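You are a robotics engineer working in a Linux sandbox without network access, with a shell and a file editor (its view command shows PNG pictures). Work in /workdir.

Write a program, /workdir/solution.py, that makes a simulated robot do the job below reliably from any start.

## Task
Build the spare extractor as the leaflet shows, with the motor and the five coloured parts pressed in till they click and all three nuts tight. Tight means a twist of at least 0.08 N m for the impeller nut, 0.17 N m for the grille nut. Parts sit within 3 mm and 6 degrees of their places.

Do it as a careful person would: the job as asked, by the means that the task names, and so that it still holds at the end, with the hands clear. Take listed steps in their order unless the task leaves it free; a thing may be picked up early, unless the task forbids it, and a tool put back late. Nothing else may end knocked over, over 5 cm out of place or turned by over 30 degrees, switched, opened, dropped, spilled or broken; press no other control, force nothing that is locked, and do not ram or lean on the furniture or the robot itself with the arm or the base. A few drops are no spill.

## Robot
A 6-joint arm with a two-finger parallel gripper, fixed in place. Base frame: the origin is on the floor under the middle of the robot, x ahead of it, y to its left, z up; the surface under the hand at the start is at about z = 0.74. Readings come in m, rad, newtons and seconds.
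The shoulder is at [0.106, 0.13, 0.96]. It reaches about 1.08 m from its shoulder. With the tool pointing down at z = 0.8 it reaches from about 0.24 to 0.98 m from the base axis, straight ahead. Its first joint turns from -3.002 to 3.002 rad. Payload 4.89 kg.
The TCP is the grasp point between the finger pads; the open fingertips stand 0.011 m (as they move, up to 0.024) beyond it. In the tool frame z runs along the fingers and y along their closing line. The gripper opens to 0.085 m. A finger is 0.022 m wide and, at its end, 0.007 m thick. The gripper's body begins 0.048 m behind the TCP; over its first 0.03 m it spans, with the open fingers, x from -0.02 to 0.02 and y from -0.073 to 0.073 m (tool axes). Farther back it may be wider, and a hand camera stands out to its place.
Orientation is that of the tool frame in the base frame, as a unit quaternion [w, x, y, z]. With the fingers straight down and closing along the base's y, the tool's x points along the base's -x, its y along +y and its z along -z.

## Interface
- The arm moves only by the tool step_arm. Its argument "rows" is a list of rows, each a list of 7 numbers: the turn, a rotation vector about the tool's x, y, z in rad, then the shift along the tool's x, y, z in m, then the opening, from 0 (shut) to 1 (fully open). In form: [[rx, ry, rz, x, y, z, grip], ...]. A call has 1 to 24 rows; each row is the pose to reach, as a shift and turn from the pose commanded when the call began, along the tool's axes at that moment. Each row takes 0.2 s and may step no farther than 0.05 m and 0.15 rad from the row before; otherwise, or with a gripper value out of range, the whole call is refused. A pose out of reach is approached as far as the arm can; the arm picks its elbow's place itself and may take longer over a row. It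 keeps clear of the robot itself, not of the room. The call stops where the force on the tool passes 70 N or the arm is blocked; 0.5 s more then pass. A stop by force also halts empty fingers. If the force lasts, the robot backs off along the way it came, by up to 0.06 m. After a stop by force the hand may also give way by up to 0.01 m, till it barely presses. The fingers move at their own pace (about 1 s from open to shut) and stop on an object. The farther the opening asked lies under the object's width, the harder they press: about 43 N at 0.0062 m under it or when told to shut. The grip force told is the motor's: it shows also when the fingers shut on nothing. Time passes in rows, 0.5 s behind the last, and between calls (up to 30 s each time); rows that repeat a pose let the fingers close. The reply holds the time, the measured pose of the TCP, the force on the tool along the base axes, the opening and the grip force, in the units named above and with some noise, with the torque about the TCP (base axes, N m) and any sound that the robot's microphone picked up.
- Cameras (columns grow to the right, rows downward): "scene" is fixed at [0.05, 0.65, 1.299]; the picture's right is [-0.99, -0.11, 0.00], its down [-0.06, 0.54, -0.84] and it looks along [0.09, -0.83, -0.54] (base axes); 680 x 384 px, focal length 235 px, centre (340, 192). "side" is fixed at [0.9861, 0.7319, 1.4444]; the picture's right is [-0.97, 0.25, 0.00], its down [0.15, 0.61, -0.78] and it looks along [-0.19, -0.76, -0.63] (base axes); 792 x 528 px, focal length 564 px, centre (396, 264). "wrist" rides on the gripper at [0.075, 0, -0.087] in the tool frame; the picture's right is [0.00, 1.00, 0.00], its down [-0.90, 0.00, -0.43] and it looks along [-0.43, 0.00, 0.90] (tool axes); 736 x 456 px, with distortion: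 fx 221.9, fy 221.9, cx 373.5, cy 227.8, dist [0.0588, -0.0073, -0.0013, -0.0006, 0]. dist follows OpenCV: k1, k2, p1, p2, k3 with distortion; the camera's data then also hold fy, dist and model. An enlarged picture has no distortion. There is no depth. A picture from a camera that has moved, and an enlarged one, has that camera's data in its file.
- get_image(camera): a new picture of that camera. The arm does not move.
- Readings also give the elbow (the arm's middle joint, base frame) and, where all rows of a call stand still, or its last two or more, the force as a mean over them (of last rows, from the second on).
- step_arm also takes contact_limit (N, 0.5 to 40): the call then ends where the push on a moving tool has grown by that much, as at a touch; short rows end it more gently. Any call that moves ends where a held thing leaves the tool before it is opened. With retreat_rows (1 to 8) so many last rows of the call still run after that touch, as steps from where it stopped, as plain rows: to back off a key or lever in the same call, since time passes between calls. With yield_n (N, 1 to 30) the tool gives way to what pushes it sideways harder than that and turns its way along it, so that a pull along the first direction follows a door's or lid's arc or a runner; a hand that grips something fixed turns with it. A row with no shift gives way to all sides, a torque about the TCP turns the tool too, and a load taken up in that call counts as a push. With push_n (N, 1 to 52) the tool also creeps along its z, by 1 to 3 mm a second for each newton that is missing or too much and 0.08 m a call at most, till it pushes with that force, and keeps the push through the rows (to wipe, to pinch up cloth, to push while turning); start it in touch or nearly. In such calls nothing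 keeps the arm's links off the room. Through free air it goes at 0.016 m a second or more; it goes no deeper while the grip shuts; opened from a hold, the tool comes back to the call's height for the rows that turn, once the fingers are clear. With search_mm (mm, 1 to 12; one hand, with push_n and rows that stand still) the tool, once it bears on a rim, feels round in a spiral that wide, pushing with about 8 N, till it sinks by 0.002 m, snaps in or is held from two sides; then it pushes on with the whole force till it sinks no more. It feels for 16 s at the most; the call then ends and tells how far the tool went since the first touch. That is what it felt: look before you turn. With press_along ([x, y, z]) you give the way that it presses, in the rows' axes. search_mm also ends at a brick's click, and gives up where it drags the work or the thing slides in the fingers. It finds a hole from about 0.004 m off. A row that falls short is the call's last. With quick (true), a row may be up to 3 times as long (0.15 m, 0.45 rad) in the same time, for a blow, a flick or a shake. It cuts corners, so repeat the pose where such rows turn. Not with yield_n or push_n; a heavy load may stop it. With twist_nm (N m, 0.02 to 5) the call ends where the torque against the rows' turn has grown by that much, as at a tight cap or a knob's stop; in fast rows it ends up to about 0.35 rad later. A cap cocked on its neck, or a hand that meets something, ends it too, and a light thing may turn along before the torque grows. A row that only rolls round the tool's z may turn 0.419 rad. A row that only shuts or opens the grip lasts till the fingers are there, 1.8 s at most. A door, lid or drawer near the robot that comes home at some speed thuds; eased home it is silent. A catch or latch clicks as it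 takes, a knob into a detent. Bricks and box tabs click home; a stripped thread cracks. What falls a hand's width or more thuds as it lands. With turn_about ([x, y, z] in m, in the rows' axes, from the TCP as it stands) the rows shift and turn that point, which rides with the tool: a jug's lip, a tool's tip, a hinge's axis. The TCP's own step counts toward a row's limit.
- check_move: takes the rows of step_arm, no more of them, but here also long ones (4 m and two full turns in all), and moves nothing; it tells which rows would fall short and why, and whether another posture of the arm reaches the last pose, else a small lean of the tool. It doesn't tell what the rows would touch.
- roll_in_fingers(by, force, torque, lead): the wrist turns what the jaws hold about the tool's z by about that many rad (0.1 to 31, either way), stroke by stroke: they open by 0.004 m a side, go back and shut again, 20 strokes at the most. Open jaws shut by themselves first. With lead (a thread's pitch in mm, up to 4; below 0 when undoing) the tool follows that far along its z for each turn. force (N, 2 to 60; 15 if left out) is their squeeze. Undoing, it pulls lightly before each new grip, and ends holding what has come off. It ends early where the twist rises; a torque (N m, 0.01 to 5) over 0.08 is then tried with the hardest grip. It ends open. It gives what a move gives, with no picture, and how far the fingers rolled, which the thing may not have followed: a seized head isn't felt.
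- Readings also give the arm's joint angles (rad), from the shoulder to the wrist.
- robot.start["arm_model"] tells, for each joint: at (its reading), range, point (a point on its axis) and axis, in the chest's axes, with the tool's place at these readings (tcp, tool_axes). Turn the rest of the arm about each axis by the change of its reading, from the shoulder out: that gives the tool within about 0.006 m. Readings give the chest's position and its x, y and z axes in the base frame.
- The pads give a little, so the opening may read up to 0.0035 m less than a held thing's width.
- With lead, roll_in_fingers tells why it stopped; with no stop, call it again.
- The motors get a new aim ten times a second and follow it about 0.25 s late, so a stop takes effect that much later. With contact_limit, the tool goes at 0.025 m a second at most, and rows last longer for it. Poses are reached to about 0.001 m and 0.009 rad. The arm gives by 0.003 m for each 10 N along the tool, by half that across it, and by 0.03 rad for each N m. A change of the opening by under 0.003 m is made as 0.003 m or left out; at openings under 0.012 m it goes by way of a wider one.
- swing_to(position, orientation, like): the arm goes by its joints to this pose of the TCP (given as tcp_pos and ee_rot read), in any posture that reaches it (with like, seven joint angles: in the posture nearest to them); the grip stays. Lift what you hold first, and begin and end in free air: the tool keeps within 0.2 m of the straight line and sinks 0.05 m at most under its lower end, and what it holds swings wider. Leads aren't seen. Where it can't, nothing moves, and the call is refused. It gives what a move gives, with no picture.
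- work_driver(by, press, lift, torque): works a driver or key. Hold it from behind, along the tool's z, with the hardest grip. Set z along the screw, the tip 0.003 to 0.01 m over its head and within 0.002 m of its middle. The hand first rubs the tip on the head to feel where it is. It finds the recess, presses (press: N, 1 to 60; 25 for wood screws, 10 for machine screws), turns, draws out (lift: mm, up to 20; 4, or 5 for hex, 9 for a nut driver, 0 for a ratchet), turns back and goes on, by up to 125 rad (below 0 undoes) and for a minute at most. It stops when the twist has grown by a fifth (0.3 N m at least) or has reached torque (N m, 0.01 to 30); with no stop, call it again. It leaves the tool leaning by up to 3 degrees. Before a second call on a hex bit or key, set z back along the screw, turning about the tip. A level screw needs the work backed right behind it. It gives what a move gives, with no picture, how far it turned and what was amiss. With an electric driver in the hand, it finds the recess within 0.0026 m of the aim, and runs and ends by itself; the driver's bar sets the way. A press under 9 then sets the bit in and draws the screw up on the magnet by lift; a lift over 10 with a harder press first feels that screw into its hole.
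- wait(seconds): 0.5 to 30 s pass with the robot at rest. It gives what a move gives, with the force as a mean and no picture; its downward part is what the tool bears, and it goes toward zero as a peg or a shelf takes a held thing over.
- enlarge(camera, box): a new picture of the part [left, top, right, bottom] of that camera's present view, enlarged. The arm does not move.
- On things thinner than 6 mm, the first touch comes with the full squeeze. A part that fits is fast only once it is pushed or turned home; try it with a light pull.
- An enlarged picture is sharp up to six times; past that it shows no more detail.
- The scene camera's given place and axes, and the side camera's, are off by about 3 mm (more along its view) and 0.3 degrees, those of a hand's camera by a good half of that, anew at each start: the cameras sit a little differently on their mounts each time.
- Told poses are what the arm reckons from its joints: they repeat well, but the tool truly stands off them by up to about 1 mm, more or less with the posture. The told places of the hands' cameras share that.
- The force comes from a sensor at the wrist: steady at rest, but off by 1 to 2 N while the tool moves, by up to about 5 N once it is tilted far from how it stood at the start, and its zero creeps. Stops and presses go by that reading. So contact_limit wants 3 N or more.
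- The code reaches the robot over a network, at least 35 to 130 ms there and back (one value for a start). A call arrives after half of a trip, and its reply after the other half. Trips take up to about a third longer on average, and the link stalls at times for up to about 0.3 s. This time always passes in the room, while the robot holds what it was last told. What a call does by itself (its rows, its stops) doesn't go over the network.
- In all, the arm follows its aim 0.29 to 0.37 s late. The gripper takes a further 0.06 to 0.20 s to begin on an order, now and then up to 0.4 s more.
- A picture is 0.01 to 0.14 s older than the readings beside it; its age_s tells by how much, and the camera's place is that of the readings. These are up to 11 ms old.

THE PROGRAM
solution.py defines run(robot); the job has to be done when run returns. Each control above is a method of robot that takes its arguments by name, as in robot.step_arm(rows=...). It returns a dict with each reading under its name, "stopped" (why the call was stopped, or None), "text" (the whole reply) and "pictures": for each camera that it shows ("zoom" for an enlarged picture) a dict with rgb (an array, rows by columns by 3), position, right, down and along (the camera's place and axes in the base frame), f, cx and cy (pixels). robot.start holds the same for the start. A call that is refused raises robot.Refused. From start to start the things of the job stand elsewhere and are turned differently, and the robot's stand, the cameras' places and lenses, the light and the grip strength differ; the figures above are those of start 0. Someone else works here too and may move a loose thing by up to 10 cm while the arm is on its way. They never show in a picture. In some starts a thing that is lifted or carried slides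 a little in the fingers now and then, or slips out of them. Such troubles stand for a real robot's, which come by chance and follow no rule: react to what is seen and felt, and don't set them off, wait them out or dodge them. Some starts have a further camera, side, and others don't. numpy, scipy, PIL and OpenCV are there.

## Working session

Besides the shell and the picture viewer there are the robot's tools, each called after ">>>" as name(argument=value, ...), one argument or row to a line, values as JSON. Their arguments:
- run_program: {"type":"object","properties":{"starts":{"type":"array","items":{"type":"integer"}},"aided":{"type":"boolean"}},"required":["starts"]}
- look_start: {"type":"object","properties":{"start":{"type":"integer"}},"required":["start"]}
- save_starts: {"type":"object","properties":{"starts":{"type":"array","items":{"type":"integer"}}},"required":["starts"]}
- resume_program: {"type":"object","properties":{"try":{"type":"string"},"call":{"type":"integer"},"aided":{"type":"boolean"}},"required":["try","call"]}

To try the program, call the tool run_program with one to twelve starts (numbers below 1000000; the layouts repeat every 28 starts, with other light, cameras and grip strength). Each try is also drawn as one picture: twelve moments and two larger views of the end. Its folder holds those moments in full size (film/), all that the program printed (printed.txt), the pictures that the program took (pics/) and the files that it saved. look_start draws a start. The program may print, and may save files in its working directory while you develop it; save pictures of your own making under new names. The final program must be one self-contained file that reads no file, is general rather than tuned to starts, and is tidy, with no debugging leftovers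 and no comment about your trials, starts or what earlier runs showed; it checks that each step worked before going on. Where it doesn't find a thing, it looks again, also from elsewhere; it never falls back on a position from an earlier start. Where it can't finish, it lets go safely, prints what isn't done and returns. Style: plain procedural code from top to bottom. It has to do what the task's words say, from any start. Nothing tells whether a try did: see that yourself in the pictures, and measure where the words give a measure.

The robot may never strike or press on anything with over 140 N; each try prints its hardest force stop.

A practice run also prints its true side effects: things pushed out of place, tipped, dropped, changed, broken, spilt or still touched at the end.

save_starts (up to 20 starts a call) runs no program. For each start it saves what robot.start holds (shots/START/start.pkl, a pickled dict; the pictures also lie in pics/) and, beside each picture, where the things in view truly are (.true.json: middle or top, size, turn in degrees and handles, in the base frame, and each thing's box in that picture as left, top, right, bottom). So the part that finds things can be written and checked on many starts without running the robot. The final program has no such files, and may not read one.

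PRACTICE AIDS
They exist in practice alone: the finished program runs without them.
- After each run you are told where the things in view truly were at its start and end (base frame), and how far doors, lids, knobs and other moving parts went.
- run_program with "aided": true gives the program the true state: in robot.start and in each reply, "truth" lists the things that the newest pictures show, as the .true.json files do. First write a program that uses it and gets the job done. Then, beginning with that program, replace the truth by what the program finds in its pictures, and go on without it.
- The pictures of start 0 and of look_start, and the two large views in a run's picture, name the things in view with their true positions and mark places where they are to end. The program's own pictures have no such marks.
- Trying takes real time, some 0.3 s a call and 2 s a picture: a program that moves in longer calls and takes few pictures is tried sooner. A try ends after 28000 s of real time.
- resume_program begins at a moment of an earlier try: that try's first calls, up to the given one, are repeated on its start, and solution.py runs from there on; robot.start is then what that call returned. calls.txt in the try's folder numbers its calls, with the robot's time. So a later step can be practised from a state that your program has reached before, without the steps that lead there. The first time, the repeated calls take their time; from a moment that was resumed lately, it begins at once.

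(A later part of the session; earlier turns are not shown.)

View /workdir/dev/m_side_0.png

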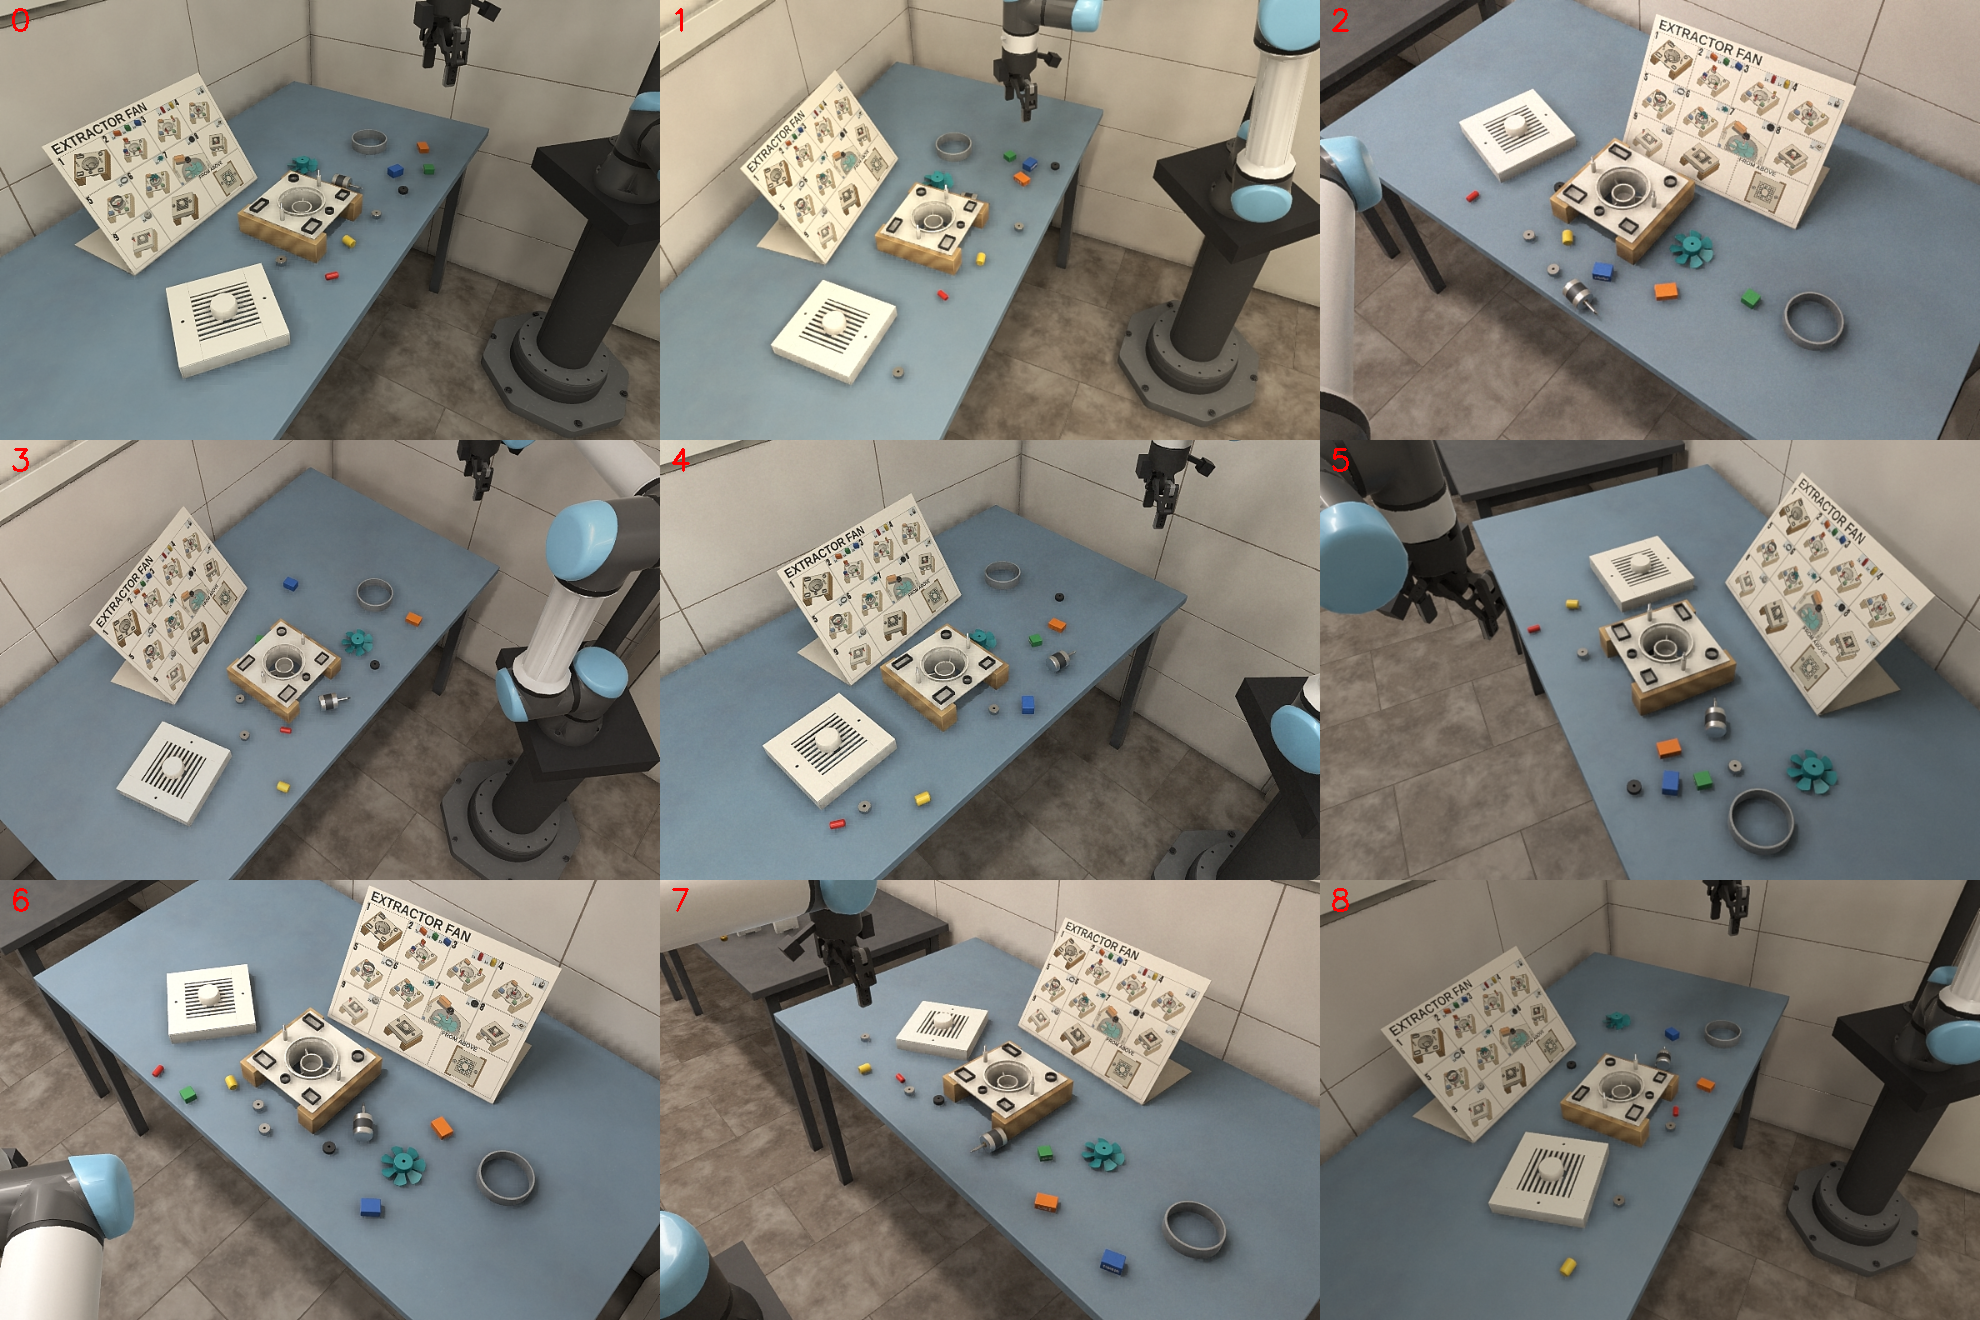

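View /workdir/dev/m_side_9.png

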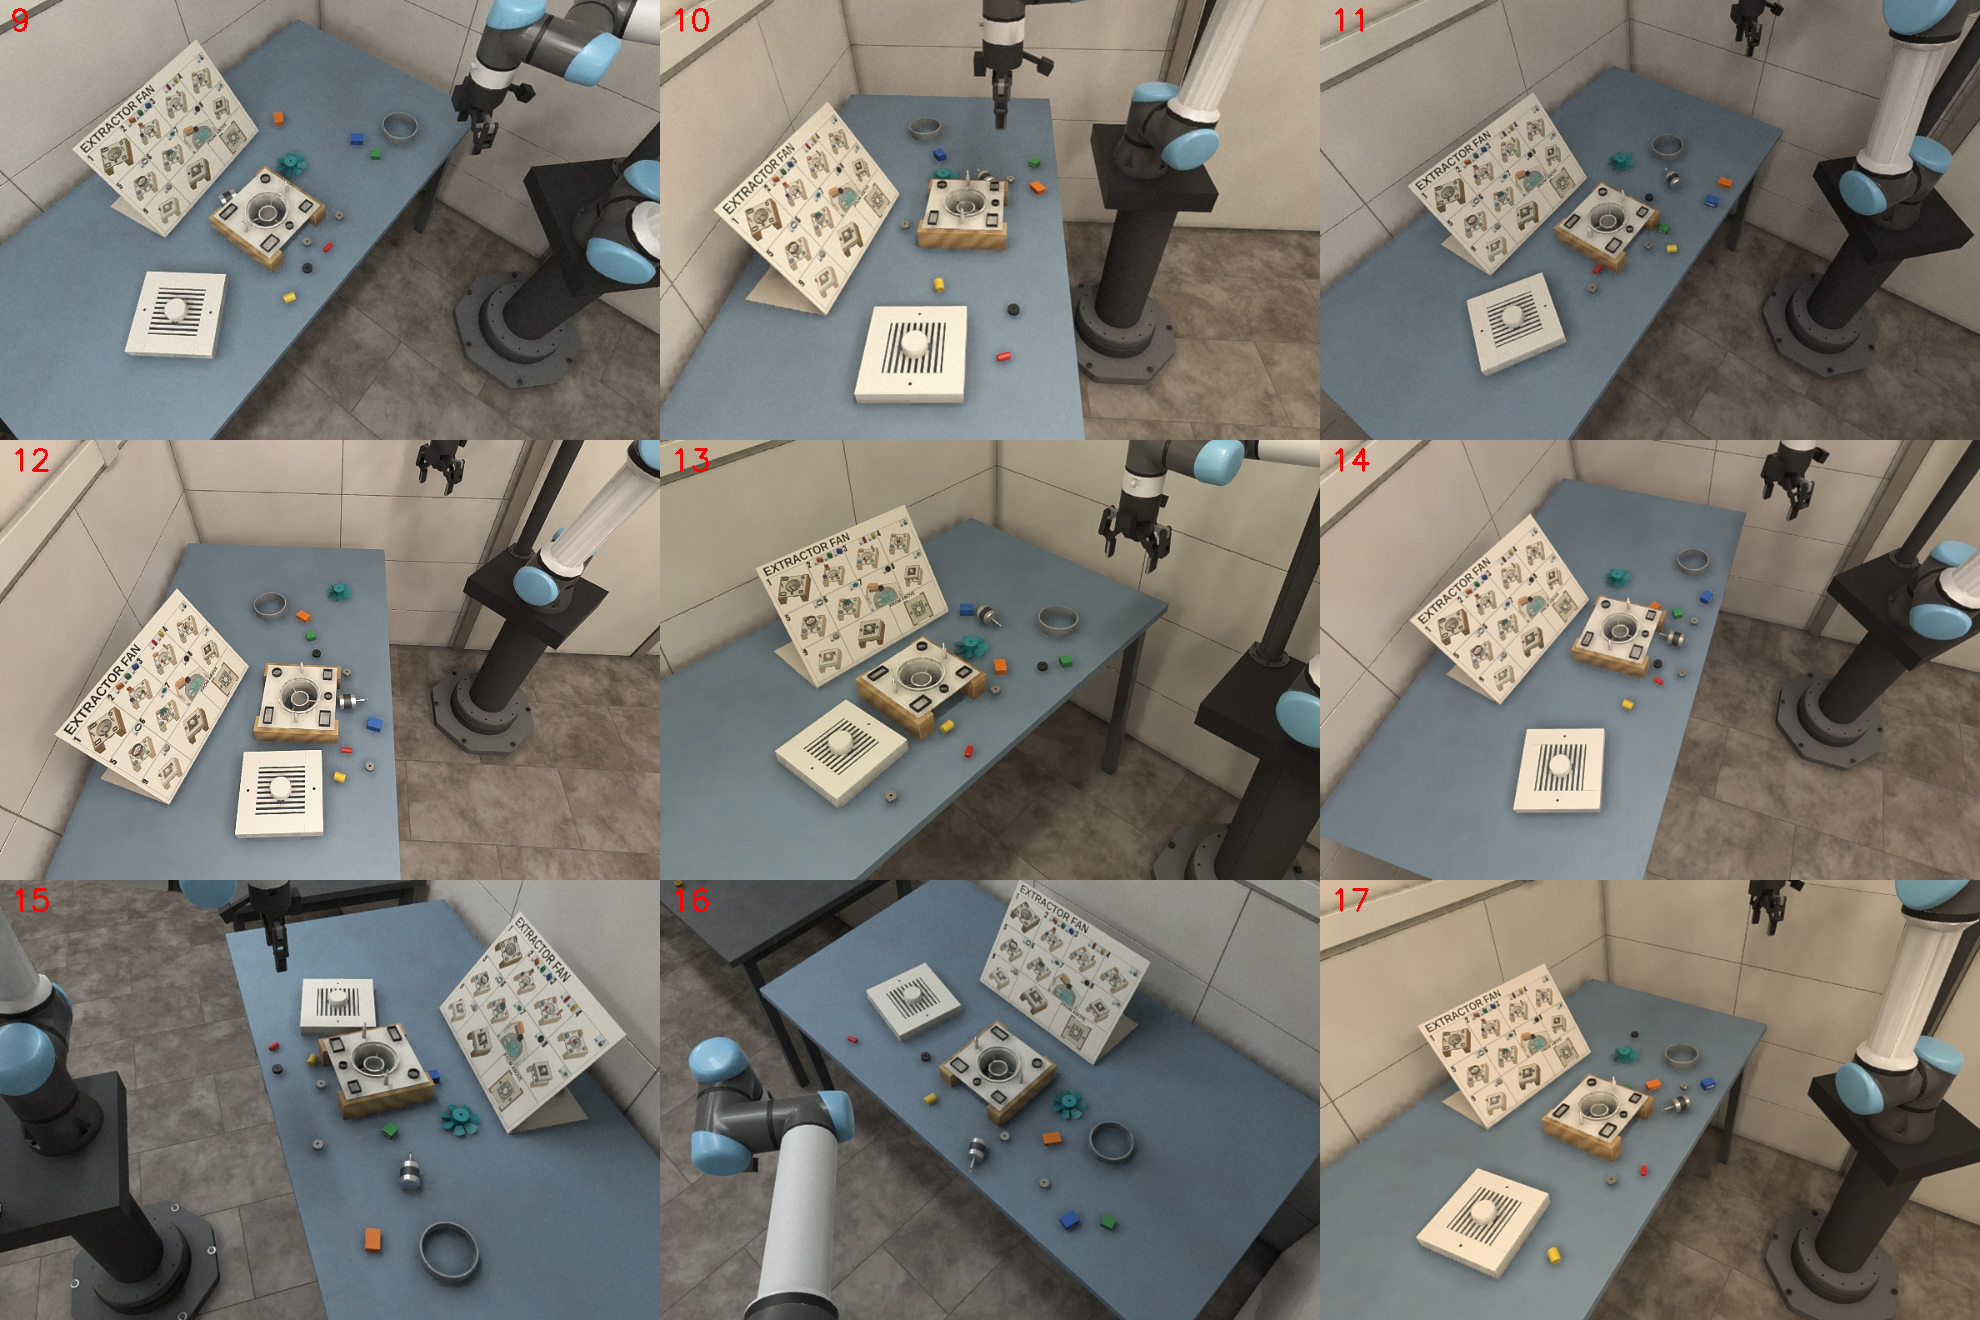

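View /workdir/dev/m_side_18.png

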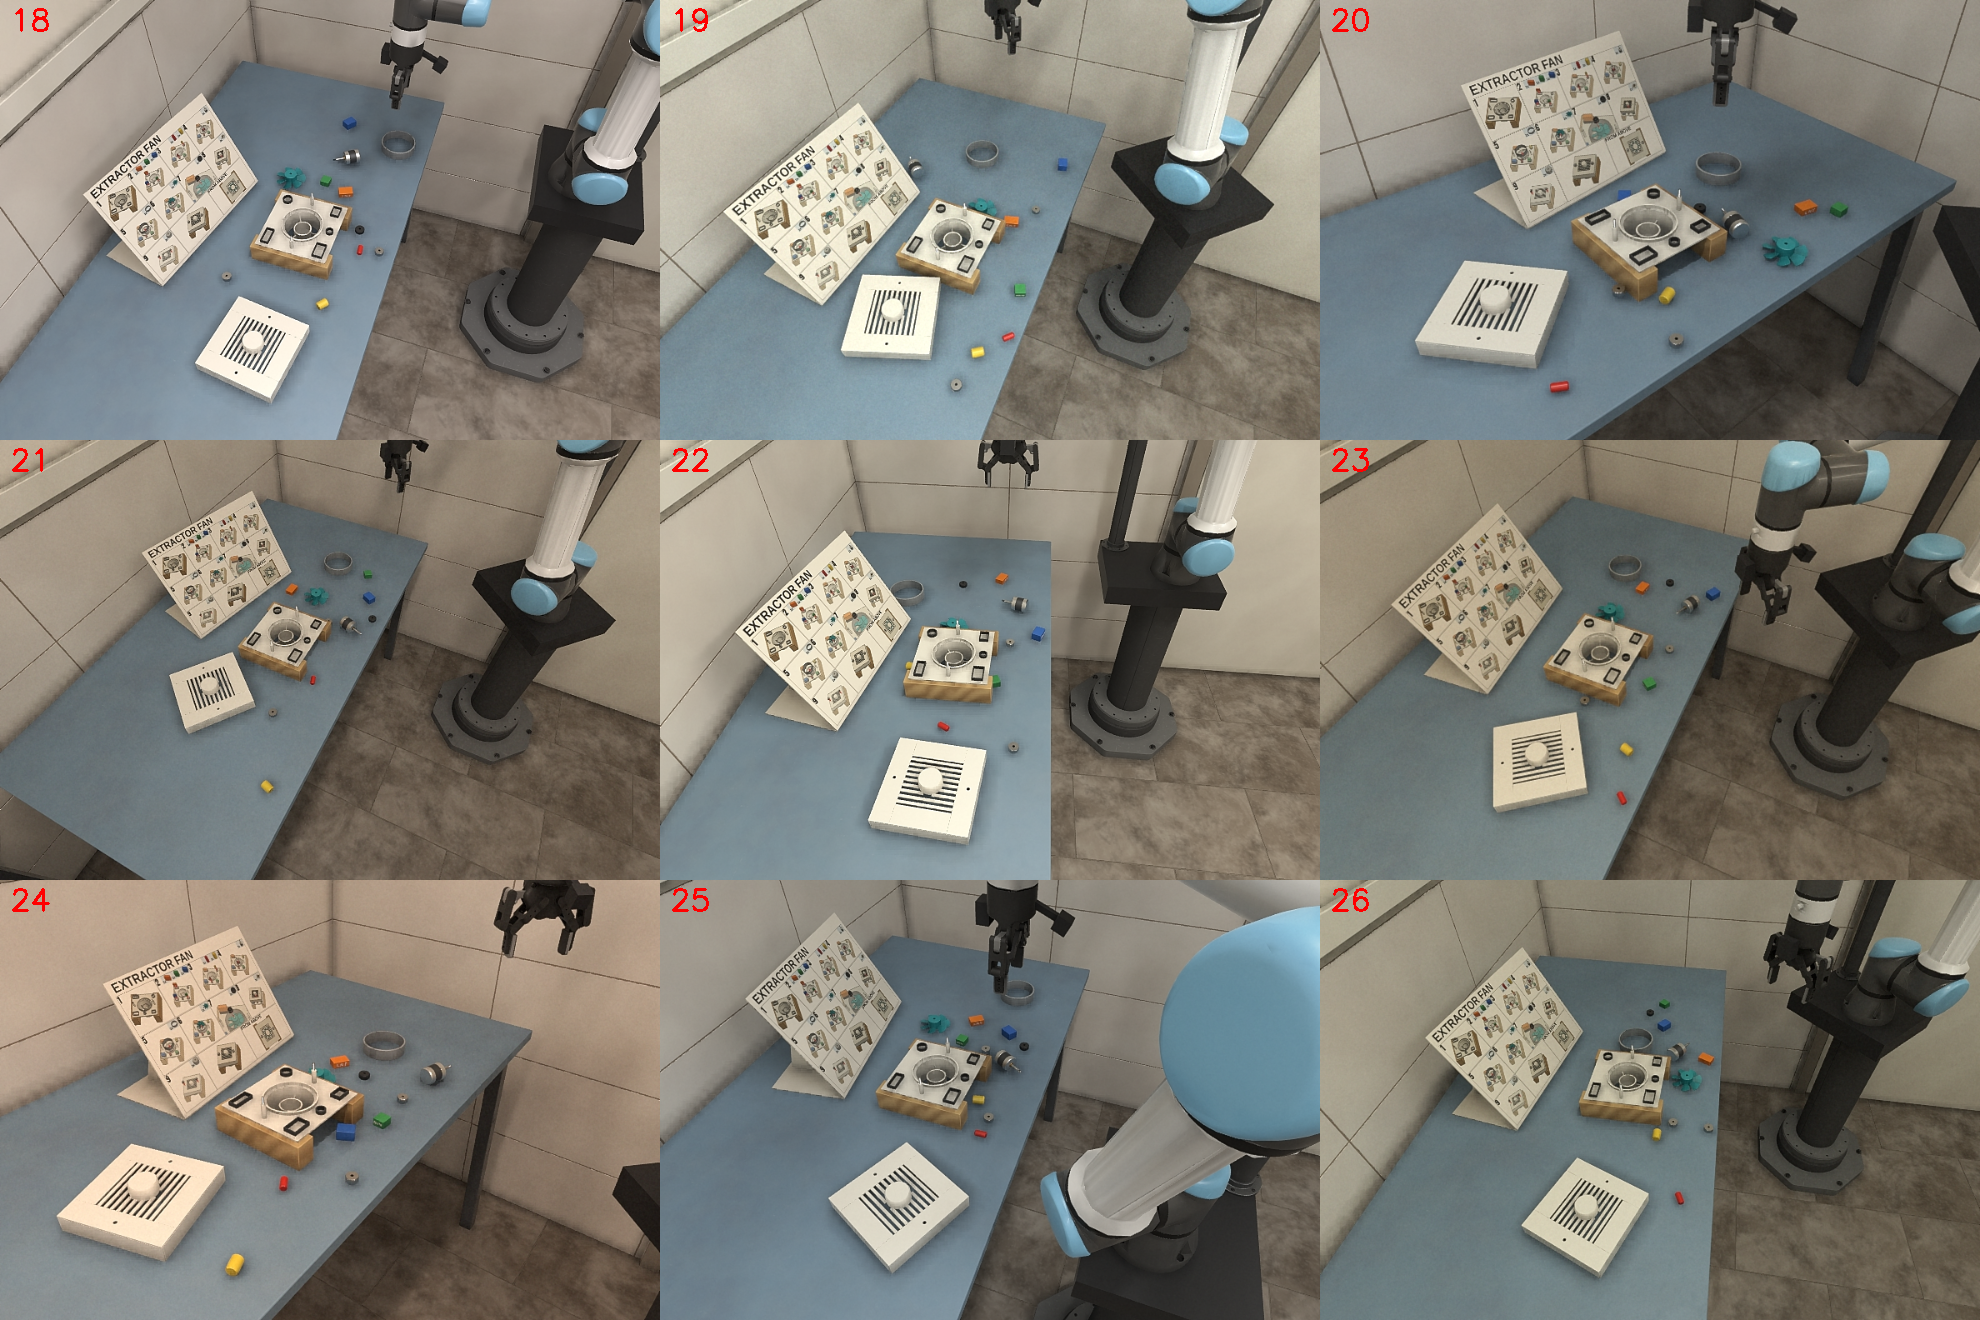

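```bash
cd /workdir; cat > dev/lay.py <<'E'
import json,glob,numpy as np
for s in range(28):
    T={}
    for f in glob.glob(f'shots/{s}/pics/*.true.json'):
        for t in json.load(open(f))['things']:
            T[(t['name'],tuple(t['centre']))]=t
    print(s,' | '.join(f"{k[0].split()[-1][:4] if 'nut' not in k[0] else k[0][0]+'nut'} {t['centre'][0]:.2f},{t['centre'][1]:.2f} y{t['yaw']:.0f} t{t['tilt']}" for k,t in sorted(T.items())))
    if s<30: print('     ',set((t['name'],tuple(t['size'])) for t in T.values())-(P if s else set()), set(t['foot_top_z'][0] for t in T.values() if t['name']=='inlet ring'))
    if s==0: P=set((t['name'],tuple(t['size'])) for t in T.values())
E
python3 dev/lay.py
```

```text
0 gril 1.03,0.13 y-173 t0 | impe 0.78,-0.37 y-121 t0 | moto 0.69,-0.22 y50 t90 | gnut 0.66,-0.10 y-101 t0 | gnut 0.91,0.00 y-106 t0 | sens 0.46,-0.26 y76 t90 | inut 0.56,-0.18 y-45 t0 | ring 0.57,-0.43 y-34 t0 | capa 0.75,-0.02 y-153 t90 | lamp 0.81,0.07 y94 t90 | bloc 0.42,-0.37 y82 t90 | modu 0.55,-0.27 y18 t90
      {('timer module', (0.036, 0.022, 0.027)), ('inlet ring', (0.104, 0.104, 0.028)), ('humidity sensor', (0.026, 0.018, 0.027)), ('grille nut', (0.024, 0.024, 0.014)), ('impeller nut', (0.026, 0.026, 0.013)), ('motor capacitor', (0.02, 0.02, 0.027)), ('terminal block', (0.04, 0.016, 0.027)), ('fan grille', (0.19, 0.19, 0.053)), ('fan impeller', (0.085, 0.086, 0.025)), ('pilot lamp', (0.014, 0.014, 0.027)), ('fan motor', (0.04, 0.04, 0.08))} {0.74}
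1 gril 1.09,-0.03 y-45 t0 | impe 0.73,-0.41 y42 t0 | moto 0.67,-0.29 y53 t90 | gnut 0.59,-0.17 y-35 t0 | gnut 0.99,0.12 y-25 t0 | sens 0.50,-0.44 y-73 t90 | inut 0.40,-0.35 y60 t0 | ring 0.64,-0.53 y37 t0 | capa 0.72,-0.10 y150 t90 | lamp 0.84,-0.04 y-156 t90 | bloc 0.51,-0.33 y109 t90 | modu 0.47,-0.38 y-150 t90
      set() {0.74}
2 gril 1.03,-0.02 y-63 t0 | impe 0.67,-0.35 y80 t0 | moto 0.58,-0.13 y124 t90 | gnut 0.66,-0.08 y-14 t0 | gnut 0.75,-0.04 y-97 t0 | sens 0.54,-0.44 y132 t90 | inut 0.86,-0.10 y-65 t0 | ring 0.48,-0.54 y-140 t0 | capa 0.73,-0.11 y-94 t90 | lamp 0.87,0.08 y-138 t90 | bloc 0.58,-0.28 y88 t90 | modu 0.64,-0.17 y-109 t90
      set() {0.74}
3 gril 1.00,0.02 y-120 t0 | impe 0.53,-0.31 y42 t0 | moto 0.61,-0.13 y96 t90 | gnut 0.84,-0.06 y75 t0 | gnut 0.85,-0.17 y-16 t0 | sens 0.79,-0.34 y-106 t90 | inut 0.49,-0.23 y-113 t0 | ring 0.46,-0.47 y95 t0 | capa 0.75,0.08 y61 t90 | lamp 0.74,-0.07 y72 t90 | bloc 0.36,-0.37 y-36 t90 | modu 0.69,-0.54 y-35 t90
      set() {0.74}
4 gril 1.06,-0.08 y-133 t0 | impe 0.75,-0.40 y113 t0 | moto 0.55,-0.32 y125 t90 | gnut 0.72,-0.17 y144 t0 | gnut 0.97,0.06 y147 t0 | sens 0.61,-0.40 y108 t90 | inut 0.53,-0.57 y-78 t0 | ring 0.69,-0.67 y-27 t0 | capa 0.86,0.04 y116 t90 | lamp 1.02,0.09 y103 t90 | bloc 0.55,-0.46 y-37 t90 | modu 0.65,-0.18 y89 t90
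      set() {0.74}
5 gril 1.12,-0.16 y-44 t0 | impe 0.71,-0.63 y-144 t0 | moto 0.76,-0.44 y-75 t90 | gnut 0.67,-0.50 y-46 t0 | gnut 0.83,-0.13 y73 t0 | sens 0.62,-0.46 y-146 t90 | inut 0.57,-0.35 y5 t0 | ring 0.58,-0.56 y-112 t0 | capa 0.96,-0.05 y15 t90 | lamp 0.86,0.00 y45 t90 | bloc 0.67,-0.38 y124 t90 | modu 0.60,-0.41 y13 t90
      set() {0.74}
6 gril 1.07,0.07 y98 t0 | impe 0.64,-0.34 y-142 t0 | moto 0.74,-0.26 y-95 t90 | gnut 0.73,-0.07 y-12 t0 | gnut 0.79,-0.05 y78 t0 | sens 0.82,0.10 y123 t90 | inut 0.69,-0.19 y114 t0 | ring 0.61,-0.53 y-36 t0 | capa 0.85,0.01 y113 t90 | lamp 0.89,0.17 y-119 t90 | bloc 0.72,-0.42 y27 t90 | modu 0.56,-0.27 y86 t90
      set() {0.74}
7 gril 0.83,0.45 y-148 t0 | impe 0.80,-0.12 y-168 t0 | moto 0.63,0.06 y85 t90 | gnut 0.62,0.31 y-106 t0 | gnut 0.66,0.56 y43 t0 | sens 0.71,-0.04 y-33 t90 | inut 0.65,0.24 y145 t0 | ring 0.77,-0.34 y-134 t0 | capa 0.58,0.45 y-95 t90 | lamp 0.63,0.36 y175 t90 | bloc 0.62,-0.12 y-57 t90 | modu 0.61,-0.29 y-66 t90
      set() {0.74}
8 gril 1.03,0.05 y60 t0 | impe 0.75,-0.48 y-15 t0 | moto 0.68,-0.25 y156 t90 | gnut 0.75,-0.01 y4 t0 | gnut 0.92,0.14 y-175 t0 | sens 0.81,-0.28 y40 t90 | inut 0.92,-0.31 y50 t0 | ring 0.48,-0.30 y-54 t0 | capa 1.05,0.25 y-46 t90 | lamp 0.72,-0.06 y157 t90 | bloc 0.61,-0.12 y-52 t90 | modu 0.61,-0.35 y-71 t90
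      set() {0.74}
9 gril 1.09,0.07 y-9 t0 | impe 0.80,-0.34 y-89 t0 | moto 0.96,-0.24 y115 t90 | gnut 0.69,-0.15 y-160 t0 | gnut 0.78,-0.09 y-95 t0 | sens 0.56,-0.35 y78 t90 | inut 0.79,-0.02 y-93 t0 | ring 0.47,-0.43 y-41 t0 | capa 0.83,0.06 y107 t90 | lamp 0.73,-0.07 y131 t90 | bloc 0.83,-0.52 y94 t90 | modu 0.60,-0.41 y-8 t90
      set() {0.74}
10 gril 0.59,0.60 y-87 t0 | impe 0.61,0.03 y-106 t0 | moto 0.49,0.03 y-151 t90 | gnut 0.42,0.03 y-38 t0 | gnut 0.68,0.23 y171 t0 | sens 0.35,-0.06 y144 t90 | inut 0.41,0.49 y42 t0 | ring 0.70,-0.23 y-35 t0 | capa 0.57,0.43 y16 t90 | lamp 0.42,0.60 y-70 t90 | bloc 0.34,0.06 y-57 t90 | modu 0.64,-0.09 y-57 t90
      set() {0.74}
11 gril 1.09,0.11 y13 t0 | impe 0.76,-0.40 y-150 t0 | moto 0.61,-0.28 y-166 t90 | gnut 0.74,-0.05 y46 t0 | gnut 0.90,0.05 y-157 t0 | sens 0.68,-0.10 y143 t90 | inut 0.70,-0.22 y-55 t0 | ring 0.59,-0.42 y48 t0 | capa 0.68,-0.03 y-97 t90 | lamp 0.88,-0.00 y129 t90 | bloc 0.45,-0.23 y-34 t90 | modu 0.52,-0.17 y146 t90
      set() {0.74}
12 gril 1.05,-0.08 y-40 t0 | impe 0.49,-0.49 y-57 t0 | moto 0.76,-0.14 y54 t90 | gnut 0.70,-0.23 y82 t0 | gnut 0.85,0.01 y22 t0 | sens 0.69,-0.40 y66 t90 | inut 0.72,-0.34 y88 t0 | ring 0.71,-0.58 y-32 t0 | capa 0.93,-0.02 y-151 t90 | lamp 0.86,-0.06 y42 t90 | bloc 0.65,-0.48 y101 t90 | modu 0.76,-0.06 y-60 t90
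      set() {0.74}
13 gril 0.74,-0.72 y-177 t0 | impe 0.31,-0.76 y29 t0 | moto 0.20,-0.79 y-12 t90 | gnut 0.39,-0.60 y-155 t0 | gnut 0.74,-0.56 y145 t0 | sens 0.20,-0.54 y-123 t90 | inut 0.25,-0.58 y-169 t0 | ring 0.09,-0.65 y153 t0 | capa 0.54,-0.61 y87 t90 | lamp 0.56,-0.53 y120 t90 | bloc 0.32,-0.65 y47 t90 | modu 0.20,-0.87 y-50 t90
      set() {0.74}
14 gril 1.12,-0.05 y63 t0 | impe 0.74,-0.57 y157 t0 | moto 0.71,-0.27 y-139 t90 | gnut 0.61,-0.30 y-39 t0 | gnut 0.74,-0.15 y157 t0 | sens 0.64,-0.35 y-13 t90 | inut 0.78,-0.21 y94 t0 | ring 0.49,-0.51 y178 t0 | capa 0.91,-0.14 y36 t90 | lamp 0.80,-0.16 y34 t90 | bloc 0.70,-0.40 y-158 t90 | modu 0.53,-0.36 y-152 t90
      set() {0.74}
15 gril 0.72,0.25 y-106 t0 | impe 0.87,-0.17 y89 t0 | moto 0.72,-0.27 y-24 t90 | gnut 0.55,-0.16 y99 t0 | gnut 0.60,0.00 y134 t0 | sens 0.71,-0.17 y-58 t90 | inut 0.52,0.08 y86 t0 | ring 0.72,-0.45 y118 t0 | capa 0.60,0.08 y-37 t90 | lamp 0.52,0.16 y120 t90 | bloc 0.60,-0.39 y-111 t90 | modu 0.86,-0.05 y175 t90
      set() {0.74}
16 gril 1.05,-0.01 y-147 t0 | impe 0.71,-0.41 y159 t0 | moto 0.56,-0.17 y75 t90 | gnut 0.50,-0.33 y4 t0 | gnut 0.62,-0.24 y-179 t0 | sens 0.40,-0.47 y151 t90 | inut 0.86,-0.05 y18 t0 | ring 0.60,-0.50 y-15 t0 | capa 0.73,-0.06 y-145 t90 | lamp 0.93,0.15 y151 t90 | bloc 0.61,-0.36 y-81 t90 | modu 0.41,-0.38 y121 t90
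      set() {0.74}
17 gril 1.06,-0.03 y-128 t0 | impe 0.63,-0.54 y-20 t0 | moto 0.56,-0.25 y-78 t90 | gnut 0.50,-0.34 y-155 t0 | gnut 0.78,-0.06 y-113 t0 | sens 0.67,-0.37 y-126 t90 | inut 0.57,-0.65 y23 t0 | ring 0.46,-0.47 y118 t0 | capa 0.93,0.09 y11 t90 | lamp 0.70,-0.07 y-22 t90 | bloc 0.58,-0.37 y-172 t90 | modu 0.43,-0.33 y-171 t90
      set() {0.74}
18 gril 0.72,0.74 y84 t0 | impe 0.84,0.20 y-111 t0 | moto 0.71,0.08 y-56 t90 | gnut 0.52,0.38 y101 t0 | gnut 0.87,0.58 y175 t0 | sens 0.74,0.18 y-4 t90 | inut 0.59,0.33 y-171 t0 | ring 0.57,-0.03 y-134 t0 | capa 0.61,0.58 y142 t90 | lamp 0.57,0.39 y7 t90 | bloc 0.67,0.21 y-157 t90 | modu 0.75,-0.08 y54 t90
      set() {0.74}
19 gril 0.92,0.05 y-114 t0 | impe 0.61,-0.19 y-112 t0 | moto 0.74,-0.43 y-176 t90 | gnut 0.47,-0.13 y178 t0 | gnut 0.83,0.25 y71 t0 | sens 0.62,0.09 y158 t90 | ring 0.53,-0.41 y-54 t0 | capa 0.77,0.20 y81 t90 | lamp 0.69,0.19 y92 t90 | bloc 0.55,-0.12 y152 t90 | modu 0.31,-0.27 y61 t90
      set() {0.74}
20 gril 0.96,0.12 y-92 t0 | impe 0.47,-0.11 y-123 t0 | moto 0.57,-0.17 y-152 t90 | gnut 0.66,0.14 y112 t0 | gnut 0.77,0.04 y105 t0 | sens 0.35,-0.25 y-42 t90 | inut 0.63,-0.23 y-70 t0 | ring 0.60,-0.38 y-107 t0 | capa 0.68,0.04 y158 t90 | lamp 0.82,0.25 y106 t90 | bloc 0.41,-0.25 y-147 t90 | modu 0.80,-0.24 y-84 t90
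      set() {0.74}
21 gril 1.12,-0.06 y-83 t0 | impe 0.72,-0.34 y13 t0 | moto 0.66,-0.15 y25 t90 | gnut 0.72,-0.20 y146 t0 | gnut 0.97,0.06 y-74 t0 | sens 0.50,-0.38 y79 t90 | inut 0.57,-0.17 y48 t0 | ring 0.59,-0.47 y129 t0 | capa 1.04,0.26 y29 t90 | lamp 0.83,-0.00 y153 t90 | bloc 0.79,-0.39 y41 t90 | modu 0.55,-0.26 y-75 t90
      set() {0.74}
22 gril 0.85,-0.62 y-94 t0 | impe 0.34,-0.66 y37 t0 | moto 0.22,-0.49 y165 t90 | gnut 0.39,-0.49 y127 t0 | gnut 0.73,-0.46 y9 t0 | sens 0.54,-0.52 y-158 t90 | inut 0.12,-0.66 y-94 t0 | ring 0.20,-0.83 y-167 t0 | capa 0.51,-0.74 y-13 t90 | lamp 0.69,-0.63 y152 t90 | bloc 0.08,-0.54 y156 t90 | modu 0.35,-0.42 y160 t90
      set() {0.74}
23 gril 1.08,0.06 y172 t0 | impe 0.79,-0.33 y40 t0 | moto 0.58,-0.26 y-69 t90 | gnut 0.68,-0.14 y63 t0 | gnut 0.94,-0.06 y116 t0 | sens 0.78,-0.05 y99 t90 | inut 0.58,-0.39 y-76 t0 | ring 0.69,-0.50 y-50 t0 | capa 0.89,0.11 y28 t90 | lamp 0.94,0.21 y-174 t90 | bloc 0.67,-0.40 y-142 t90 | modu 0.48,-0.29 y17 t90
      set() {0.74}
24 gril 0.26,0.92 y-28 t0 | impe 0.60,0.59 y-51 t0 | moto 0.57,0.31 y-152 t90 | gnut 0.26,0.57 y-56 t0 | gnut 0.49,0.42 y165 t0 | sens 0.41,0.48 y-140 t90 | inut 0.59,0.48 y145 t0 | ring 0.71,0.40 y37 t0 | capa 0.10,0.77 y-114 t90 | lamp 0.26,0.69 y-99 t90 | bloc 0.66,0.52 y-79 t90 | modu 0.39,0.56 y74 t90
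      set() {0.74}
25 gril 0.51,0.07 y-25 t0 | impe 0.69,-0.48 y48 t0 | moto 0.43,-0.38 y60 t90 | gnut 0.43,-0.20 y-128 t0 | gnut 0.52,-0.42 y125 t0 | sens 0.59,-0.44 y171 t90 | inut 0.42,-0.47 y97 t0 | ring 0.52,-0.71 y124 t0 | capa 0.47,-0.24 y104 t90 | lamp 0.43,-0.15 y-88 t90 | bloc 0.59,-0.54 y-144 t90 | modu 0.48,-0.51 y-34 t90
      set() {0.74}
26 gril 1.11,0.06 y-156 t0 | impe 0.68,-0.14 y45 t0 | moto 0.62,-0.24 y99 t90 | gnut 0.74,0.03 y-158 t0 | gnut 0.81,-0.03 y-104 t0 | sens 0.50,-0.47 y10 t90 | inut 0.57,-0.46 y173 t0 | ring 0.70,-0.35 y-56 t0 | capa 0.86,-0.03 y-45 t90 | lamp 0.93,0.14 y-19 t90 | bloc 0.57,-0.17 y-70 t90 | modu 0.58,-0.37 y6 t90
      set() {0.74}
27 gril 0.80,-0.68 y101 t0 | impe 0.30,-0.70 y2 t0 | moto 0.19,-0.61 y-50 t90 | gnut 0.42,-0.47 y51 t0 | gnut 0.62,-0.56 y96 t0 | sens 0.19,-0.51 y-28 t90 | inut 0.06,-0.52 y116 t0 | ring 0.08,-0.84 y-70 t0 | capa 0.46,-0.56 y-2 t90 | lamp 0.79,-0.53 y33 t90 | bloc 0.25,-0.89 y-18 t90 | modu 0.33,-0.55 y-102 t90
      set() {0.74}
```

```bash
cd /workdir; cat > solution.py <<'E'
import numpy as np, pickle
from scipy.spatial.transform import Rotation as Rot

def run(robot):
    print(robot.start.get('truth'))
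    print([a for a in dir(robot)])
    r = robot.enlarge(camera='side', box=[40, 80, 320, 340]); print(r['text']); print({k:v for k,v in r['pictures']['zoom'].items() if k!='rgb'}, r['pictures']['zoom']['rgb'].shape)
    r = robot.enlarge(camera='side', box=[280, 200, 440, 320]); print(r['text'])
    r = robot.enlarge(camera='side', box=[190, 310, 360, 460]); print(r['text'])
    r = robot.enlarge(camera='side', box=[390, 150, 530, 250]); print(r['text'])
    r = robot.enlarge(camera='wrist', box=[270, 200, 430, 330]); print(r['text']);print({k:v for k,v in r['pictures']['zoom'].items() if k!='rgb'}, r['pictures']['zoom']['rgb'].shape)
    r = robot.step_arm(rows=[[0,0,0,0,0,0.01,1]]); print(r['text']); print(r.keys(), r['pictures'].keys())
    r = robot.check_move(rows=[[0,0,0,-0.5,0,0.3,1]]); print(r)
E
```

```text
(no output)
```

>>> run_program(
  starts=[0],
  aided=true,
)

```text
start 0: the program ran to its end; ended at 2 s after 7 calls; force stops 0; side effects: none; picture: runs/003_start0/film.png
truly, at the start (base frame, m): inlet ring middle [0.569, -0.433, 0.754], turned -34.0 degrees; fan impeller middle [0.784, -0.367, 0.752], turned -121.0 degrees; fan grille middle [1.033, 0.13, 0.766], turned -173.0 degrees; timer module middle [0.548, -0.267, 0.751], turned 18.0 degrees; humidity sensor middle [0.456, -0.256, 0.749], turned 76.0 degrees; terminal block middle [0.424, -0.371, 0.748], turned 82.0 degrees; motor capacitor middle [0.75, -0.022, 0.75], turned -153.0 degrees; pilot lamp middle [0.813, 0.07, 0.747], turned 94.0 degrees; fan motor middle [0.694, -0.224, 0.76], turned 50.0 degrees; impeller nut middle [0.558, -0.182, 0.746], turned -45.0 degrees; grille nut middle [0.658, -0.101, 0.747], turned -101.0 degrees; grille nut middle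 [0.907, 0.002, 0.747], turned -106.0 degrees
truly, at the end (base frame, m): inlet ring middle [0.569, -0.433, 0.754], turned -34.0 degrees; fan impeller middle [0.784, -0.367, 0.752], turned -121.0 degrees; fan grille middle [1.033, 0.13, 0.766], turned -173.0 degrees; timer module middle [0.548, -0.267, 0.751], turned 18.0 degrees; humidity sensor middle [0.456, -0.256, 0.749], turned 76.0 degrees; terminal block middle [0.424, -0.371, 0.748], turned 82.0 degrees; motor capacitor middle [0.75, -0.022, 0.75], turned -153.0 degrees; pilot lamp middle [0.813, 0.07, 0.747], turned 94.0 degrees; fan motor middle [0.694, -0.224, 0.76], turned 50.0 degrees; impeller nut middle [0.558, -0.182, 0.746], turned -45.0 degrees; grille nut middle [0.658, -0.101, 0.747], turned -101.0 degrees; grille nut middle [0.907, 0.002, 0.747], turned -106.0 degrees
urn about the tool's z of: [3.316, -2.618]
chest position: [-0.0, -0.0, 0.9601]
chest axes: [[1.0, 0.0, 0.0], [0.0, 1.0, 0.0], [0.0, 0.0, 1.0]]
dict_keys(['stopped', 'text', 'time_s', 'tcp_pos', 'ee_rot', 'ft_force', 'ft_torque', 'gripper_width', 'finger_force', 'joint angles', 'elbow', "joints allow a turn about the tool's z of", 'chest position', 'chest axes', 'truth', 'pictures']) dict_keys([])
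{'stopped': None, 'text': 'would fall short: row 1 (row 1: joint 3 at its end (1 is at the shoulder); short by 0.127 m and 0.0 rad; no clear posture reaches the last pose from here)', 'would fall short': 'row 1 (row 1: joint 3 at its end (1 is at the shoulder); short by 0.127 m and 0.0 rad; no clear posture reaches the last pose from here)', 'truth': [{'name': 'inlet ring', 'centre': [0.569, -0.433, 0.754], 'size': [0.104, 0.104, 0.028], 'yaw': -34.0, 'tilt': 0, 'foot_top_z': [0.74, 0.768]}, {'name': 'fan impeller', 'centre': [0.784, -0.367, 0.752], 'size': [0.085, 0.086, 0.025], 'yaw': -121.0, 'tilt': 0, 'foot_top_z': [0.74, 0.765]}, {'name': 'fan grille', 'centre': [1.033, 0.13, 0.766], 'size': [0.19, 0.19, 0.053], 'yaw': -173.0, 'tilt': 0, 'foot_top_z': [0.74, 0.793]}, {'name': 'timer module', 'centre': [0.548, -0.267, 0.751], 'size': [0.036, 0.022, 0.027], 'yaw': 18.0, 'tilt': 90, 'foot_top_z': [0.74, 0.762]}, {'name': 'humidity sensor', 'centre': [0.456, -0.256, 0.749], 'size': [0.026, 0.018, 0.027], 'yaw': 76.0, 'tilt': 90, 'foot_top_z': [0.74, 0.758]}, {'name': 'terminal block', 'centre': [0.424, -0.371, 0.748], 'size': [0.04, 0.016, 0.027], 'yaw': 82.0, 'tilt': 90, 'foot_top_z': [0.74, 0.756]}, {'name': 'motor capacitor', 'centre': [0.75, -0.022, 0.75], 'size': [0.02, 0.02, 0.027], 'yaw': -153.0, 'tilt': 90, 'foot_top_z': [0.738, 0.761]}, {'name': 'pilot lamp', 'centre': [0.813, 0.07, 0.747], 'size': [0.014, 0.014, 0.027], 'yaw': 94.0, 'tilt': 90, 'foot_top_z': [0.739, 0.755]}, {'name': 'fan motor', 'centre': [0.694, -0.224, 0.76], 'size': [0.04, 0.04, 0.08], 'yaw': 50.0, 'tilt': 90, 'foot_top_z': [0.737, 0.782]}, {'name': 'impeller nut', 'centre': [0.558, -0.182, 0.746], 'size': [0.026, 0.026, 0.013], 'yaw': -45.0, 'tilt': 0, 'foot_top_z': [0.74, 0.753]}, {'name':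 'grille nut', 'centre': [0.658, -0.101, 0.747], 'size': [0.024, 0.024, 0.014], 'yaw': -101.0, 'tilt': 0, 'foot_top_z': [0.74, 0.754]}, {'name': 'grille nut', 'centre': [0.907, 0.002, 0.747], 'size': [0.024, 0.024, 0.014], 'yaw': -106.0, 'tilt': 0, 'foot_top_z': [0.74, 0.754]}], 'pictures': {}}
```

```bash
cd /workdir; ls -R runs/003_start0; cat runs/003_start0/calls.txt; cut -c1-900 runs/003_start0/printed.txt
```

```text
runs/003_start0:
calls.txt
film
film.png
pics
printed.txt
solution.py

runs/003_start0/film:
00_0s.png
01_0s.png
02_0s.png
03_0s.png
04_0s.png
05_0s.png
06_2s.png
07_2s.png
08_2s.png
09_2s.png
10_2s.png
11_2s.png

runs/003_start0/pics:
000_scene.json
000_scene.png
000_side.json
000_side.png
000_wrist.json
000_wrist.png
001_zoom.json
001_zoom.png
002_zoom.json
002_zoom.png
003_zoom.json
003_zoom.png
004_zoom.json
004_zoom.png
005_zoom.json
005_zoom.png
1 0.1 s enlarge
2 0.3 s enlarge
3 0.4 s enlarge
4 0.5 s enlarge
5 0.6 s enlarge
6 1.6 s step_arm
7 1.7 s check_move
[{'name': 'inlet ring', 'centre': [0.569, -0.433, 0.754], 'size': [0.104, 0.104, 0.028], 'yaw': -34.0, 'tilt': 0, 'foot_top_z': [0.74, 0.768]}, {'name': 'fan impeller', 'centre': [0.784, -0.367, 0.752], 'size': [0.085, 0.086, 0.025], 'yaw': -121.0, 'tilt': 0, 'foot_top_z': [0.74, 0.765]}, {'name': 'fan grille', 'centre': [1.033, 0.13, 0.766], 'size': [0.19, 0.19, 0.053], 'yaw': -173.0, 'tilt': 0, 'foot_top_z': [0.74, 0.793]}, {'name': 'timer module', 'centre': [0.548, -0.267, 0.751], 'size': [0.036, 0.022, 0.027], 'yaw': 18.0, 'tilt': 90, 'foot_top_z': [0.74, 0.762]}, {'name': 'humidity sensor', 'centre': [0.456, -0.256, 0.749], 'size': [0.026, 0.018, 0.027], 'yaw': 76.0, 'tilt': 90, 'foot_top_z': [0.74, 0.758]}, {'name': 'terminal block', 'centre': [0.424, -0.371, 0.748], 'size': [0.04, 0.016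, 0.027], 'yaw': 82.0, 'tilt': 90, 'foot_top_z': [0.74, 0.756]}, {'name': 'motor capacitor', 'ce
['Refused', '__class__', '__delattr__', '__dict__', '__dir__', '__doc__', '__eq__', '__firstlineno__', '__format__', '__ge__', '__getattr__', '__getattribute__', '__getstate__', '__gt__', '__hash__', '__init__', '__init_subclass__', '__le__', '__lt__', '__module__', '__ne__', '__new__', '__reduce__', '__reduce_ex__', '__repr__', '__setattr__', '__sizeof__', '__static_attributes__', '__str__', '__subclasshook__', '__weakref__', '_answer', '_n', 'start']
2.03 times; it has an f, cx and cy of its own
{'position': array([0.9861, 0.7319, 1.4444]), 'right': array([-0.969 ,  0.2471,  0.    ]), 'down': array([ 0.1546,  0.606 , -0.7803]), 'along': array([-0.1928, -0.7561, -0.6254]), 'f': 1145.1, 'cx': 804.2, 'cy': 373.7, 'age_s': 0.052} (528, 792, 3)
4.40 times; it has an f, cx and cy of its own
3.52 times; it has an f, cx and cy of its own
5.28 times; it has an f, cx and cy of its own
3.53 times; it has an f, cx and cy of its own
{'position': array([ 0.5069, -0.0421,  1.2024]), 'right': array([8.0e-04, 1.0e+00, 1.9e-03]), 'down': array([ 0.9026, -0.0016,  0.4304]), 'along': array([ 0.4304,  0.0013, -0.9026]), 'f': 782.9, 'cx': 448.7, 'cy': 97.7, 'age_s': 0.024} (454, 736, 3)
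time_s: 1.6
tcp_pos: [0.5813, -0.0416, 1.1052]
ee_rot: [-0.001, 0.0, 1.0, 0.001]
ft_force: [0.1, -0.1, 0.4]
ft_torque: [0.0, 0.02, 0.02]
gripper_width: 0.0853
finger_force: 0.1
joint angles: [-0.339, 0.037, 0.0, 1.628, 1.663, 1.571, -0.34]
elbow: [0.077, 0.001, 1.3851]
joints allow a turn about the tool's z of: [3.316, -2.618]
chest position: [-0.0, -0.0, 0.9601]
chest axes: [[1.0, 0.0, 0.0], [0.0, 1.0, 0.0], [0.0, 0.0, 1.0]]
dict_keys(['stopped', 'text', 'time_s', 'tcp_pos', 'ee_rot', 'ft_force', 'ft_torque', 'gripper_width', 'finger_force', 'joint angles', 'elbow', "joints allow a turn about the tool's z of", 'chest position', 'chest axes', 'truth', 'pictures']) dict_keys([])
{'stopped': None, 'text': 'would fall short: row 1 (row 1: joint 3 at its end (1 is at the shoulder); short by 0.127 m and 0.0 rad; no clear posture reaches the last pose from here)', 'would fall short': 'row 1 (row 1: joint 3 at its end (1 is at the shoulder); short by 0.127 m and 0.0 rad; no clear posture reaches the last pose from here)', 'truth': [{'name': 'inlet ring', 'centre': [0.569, -0.433, 0.754], 'size': [0.104, 0.104, 0.028], 'yaw': -34.0, 'tilt': 0, 'foot_top_z': [0.74, 0.768]}, {'name': 'fan impeller', 'centre': [0.784, -0.367, 0.752], 'size': [0.085, 0.086, 0.025], 'yaw': -121.0, 'tilt': 0, 'foot_top_z': [0.74, 0.765]}, {'name': 'fan grille', 'centre': [1.033, 0.13, 0.766], 'size': [0.19, 0.19, 0.053], 'yaw': -173.0, 'tilt': 0, 'foot_top_z': [0.74, 0.793]}, {'name': 'timer module', 'centre': [0.548, -0.267, 0.751], 'size': [0.036, 0.022, 0.027], 'yaw': 18.0, 'tilt': 90, 'f
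```

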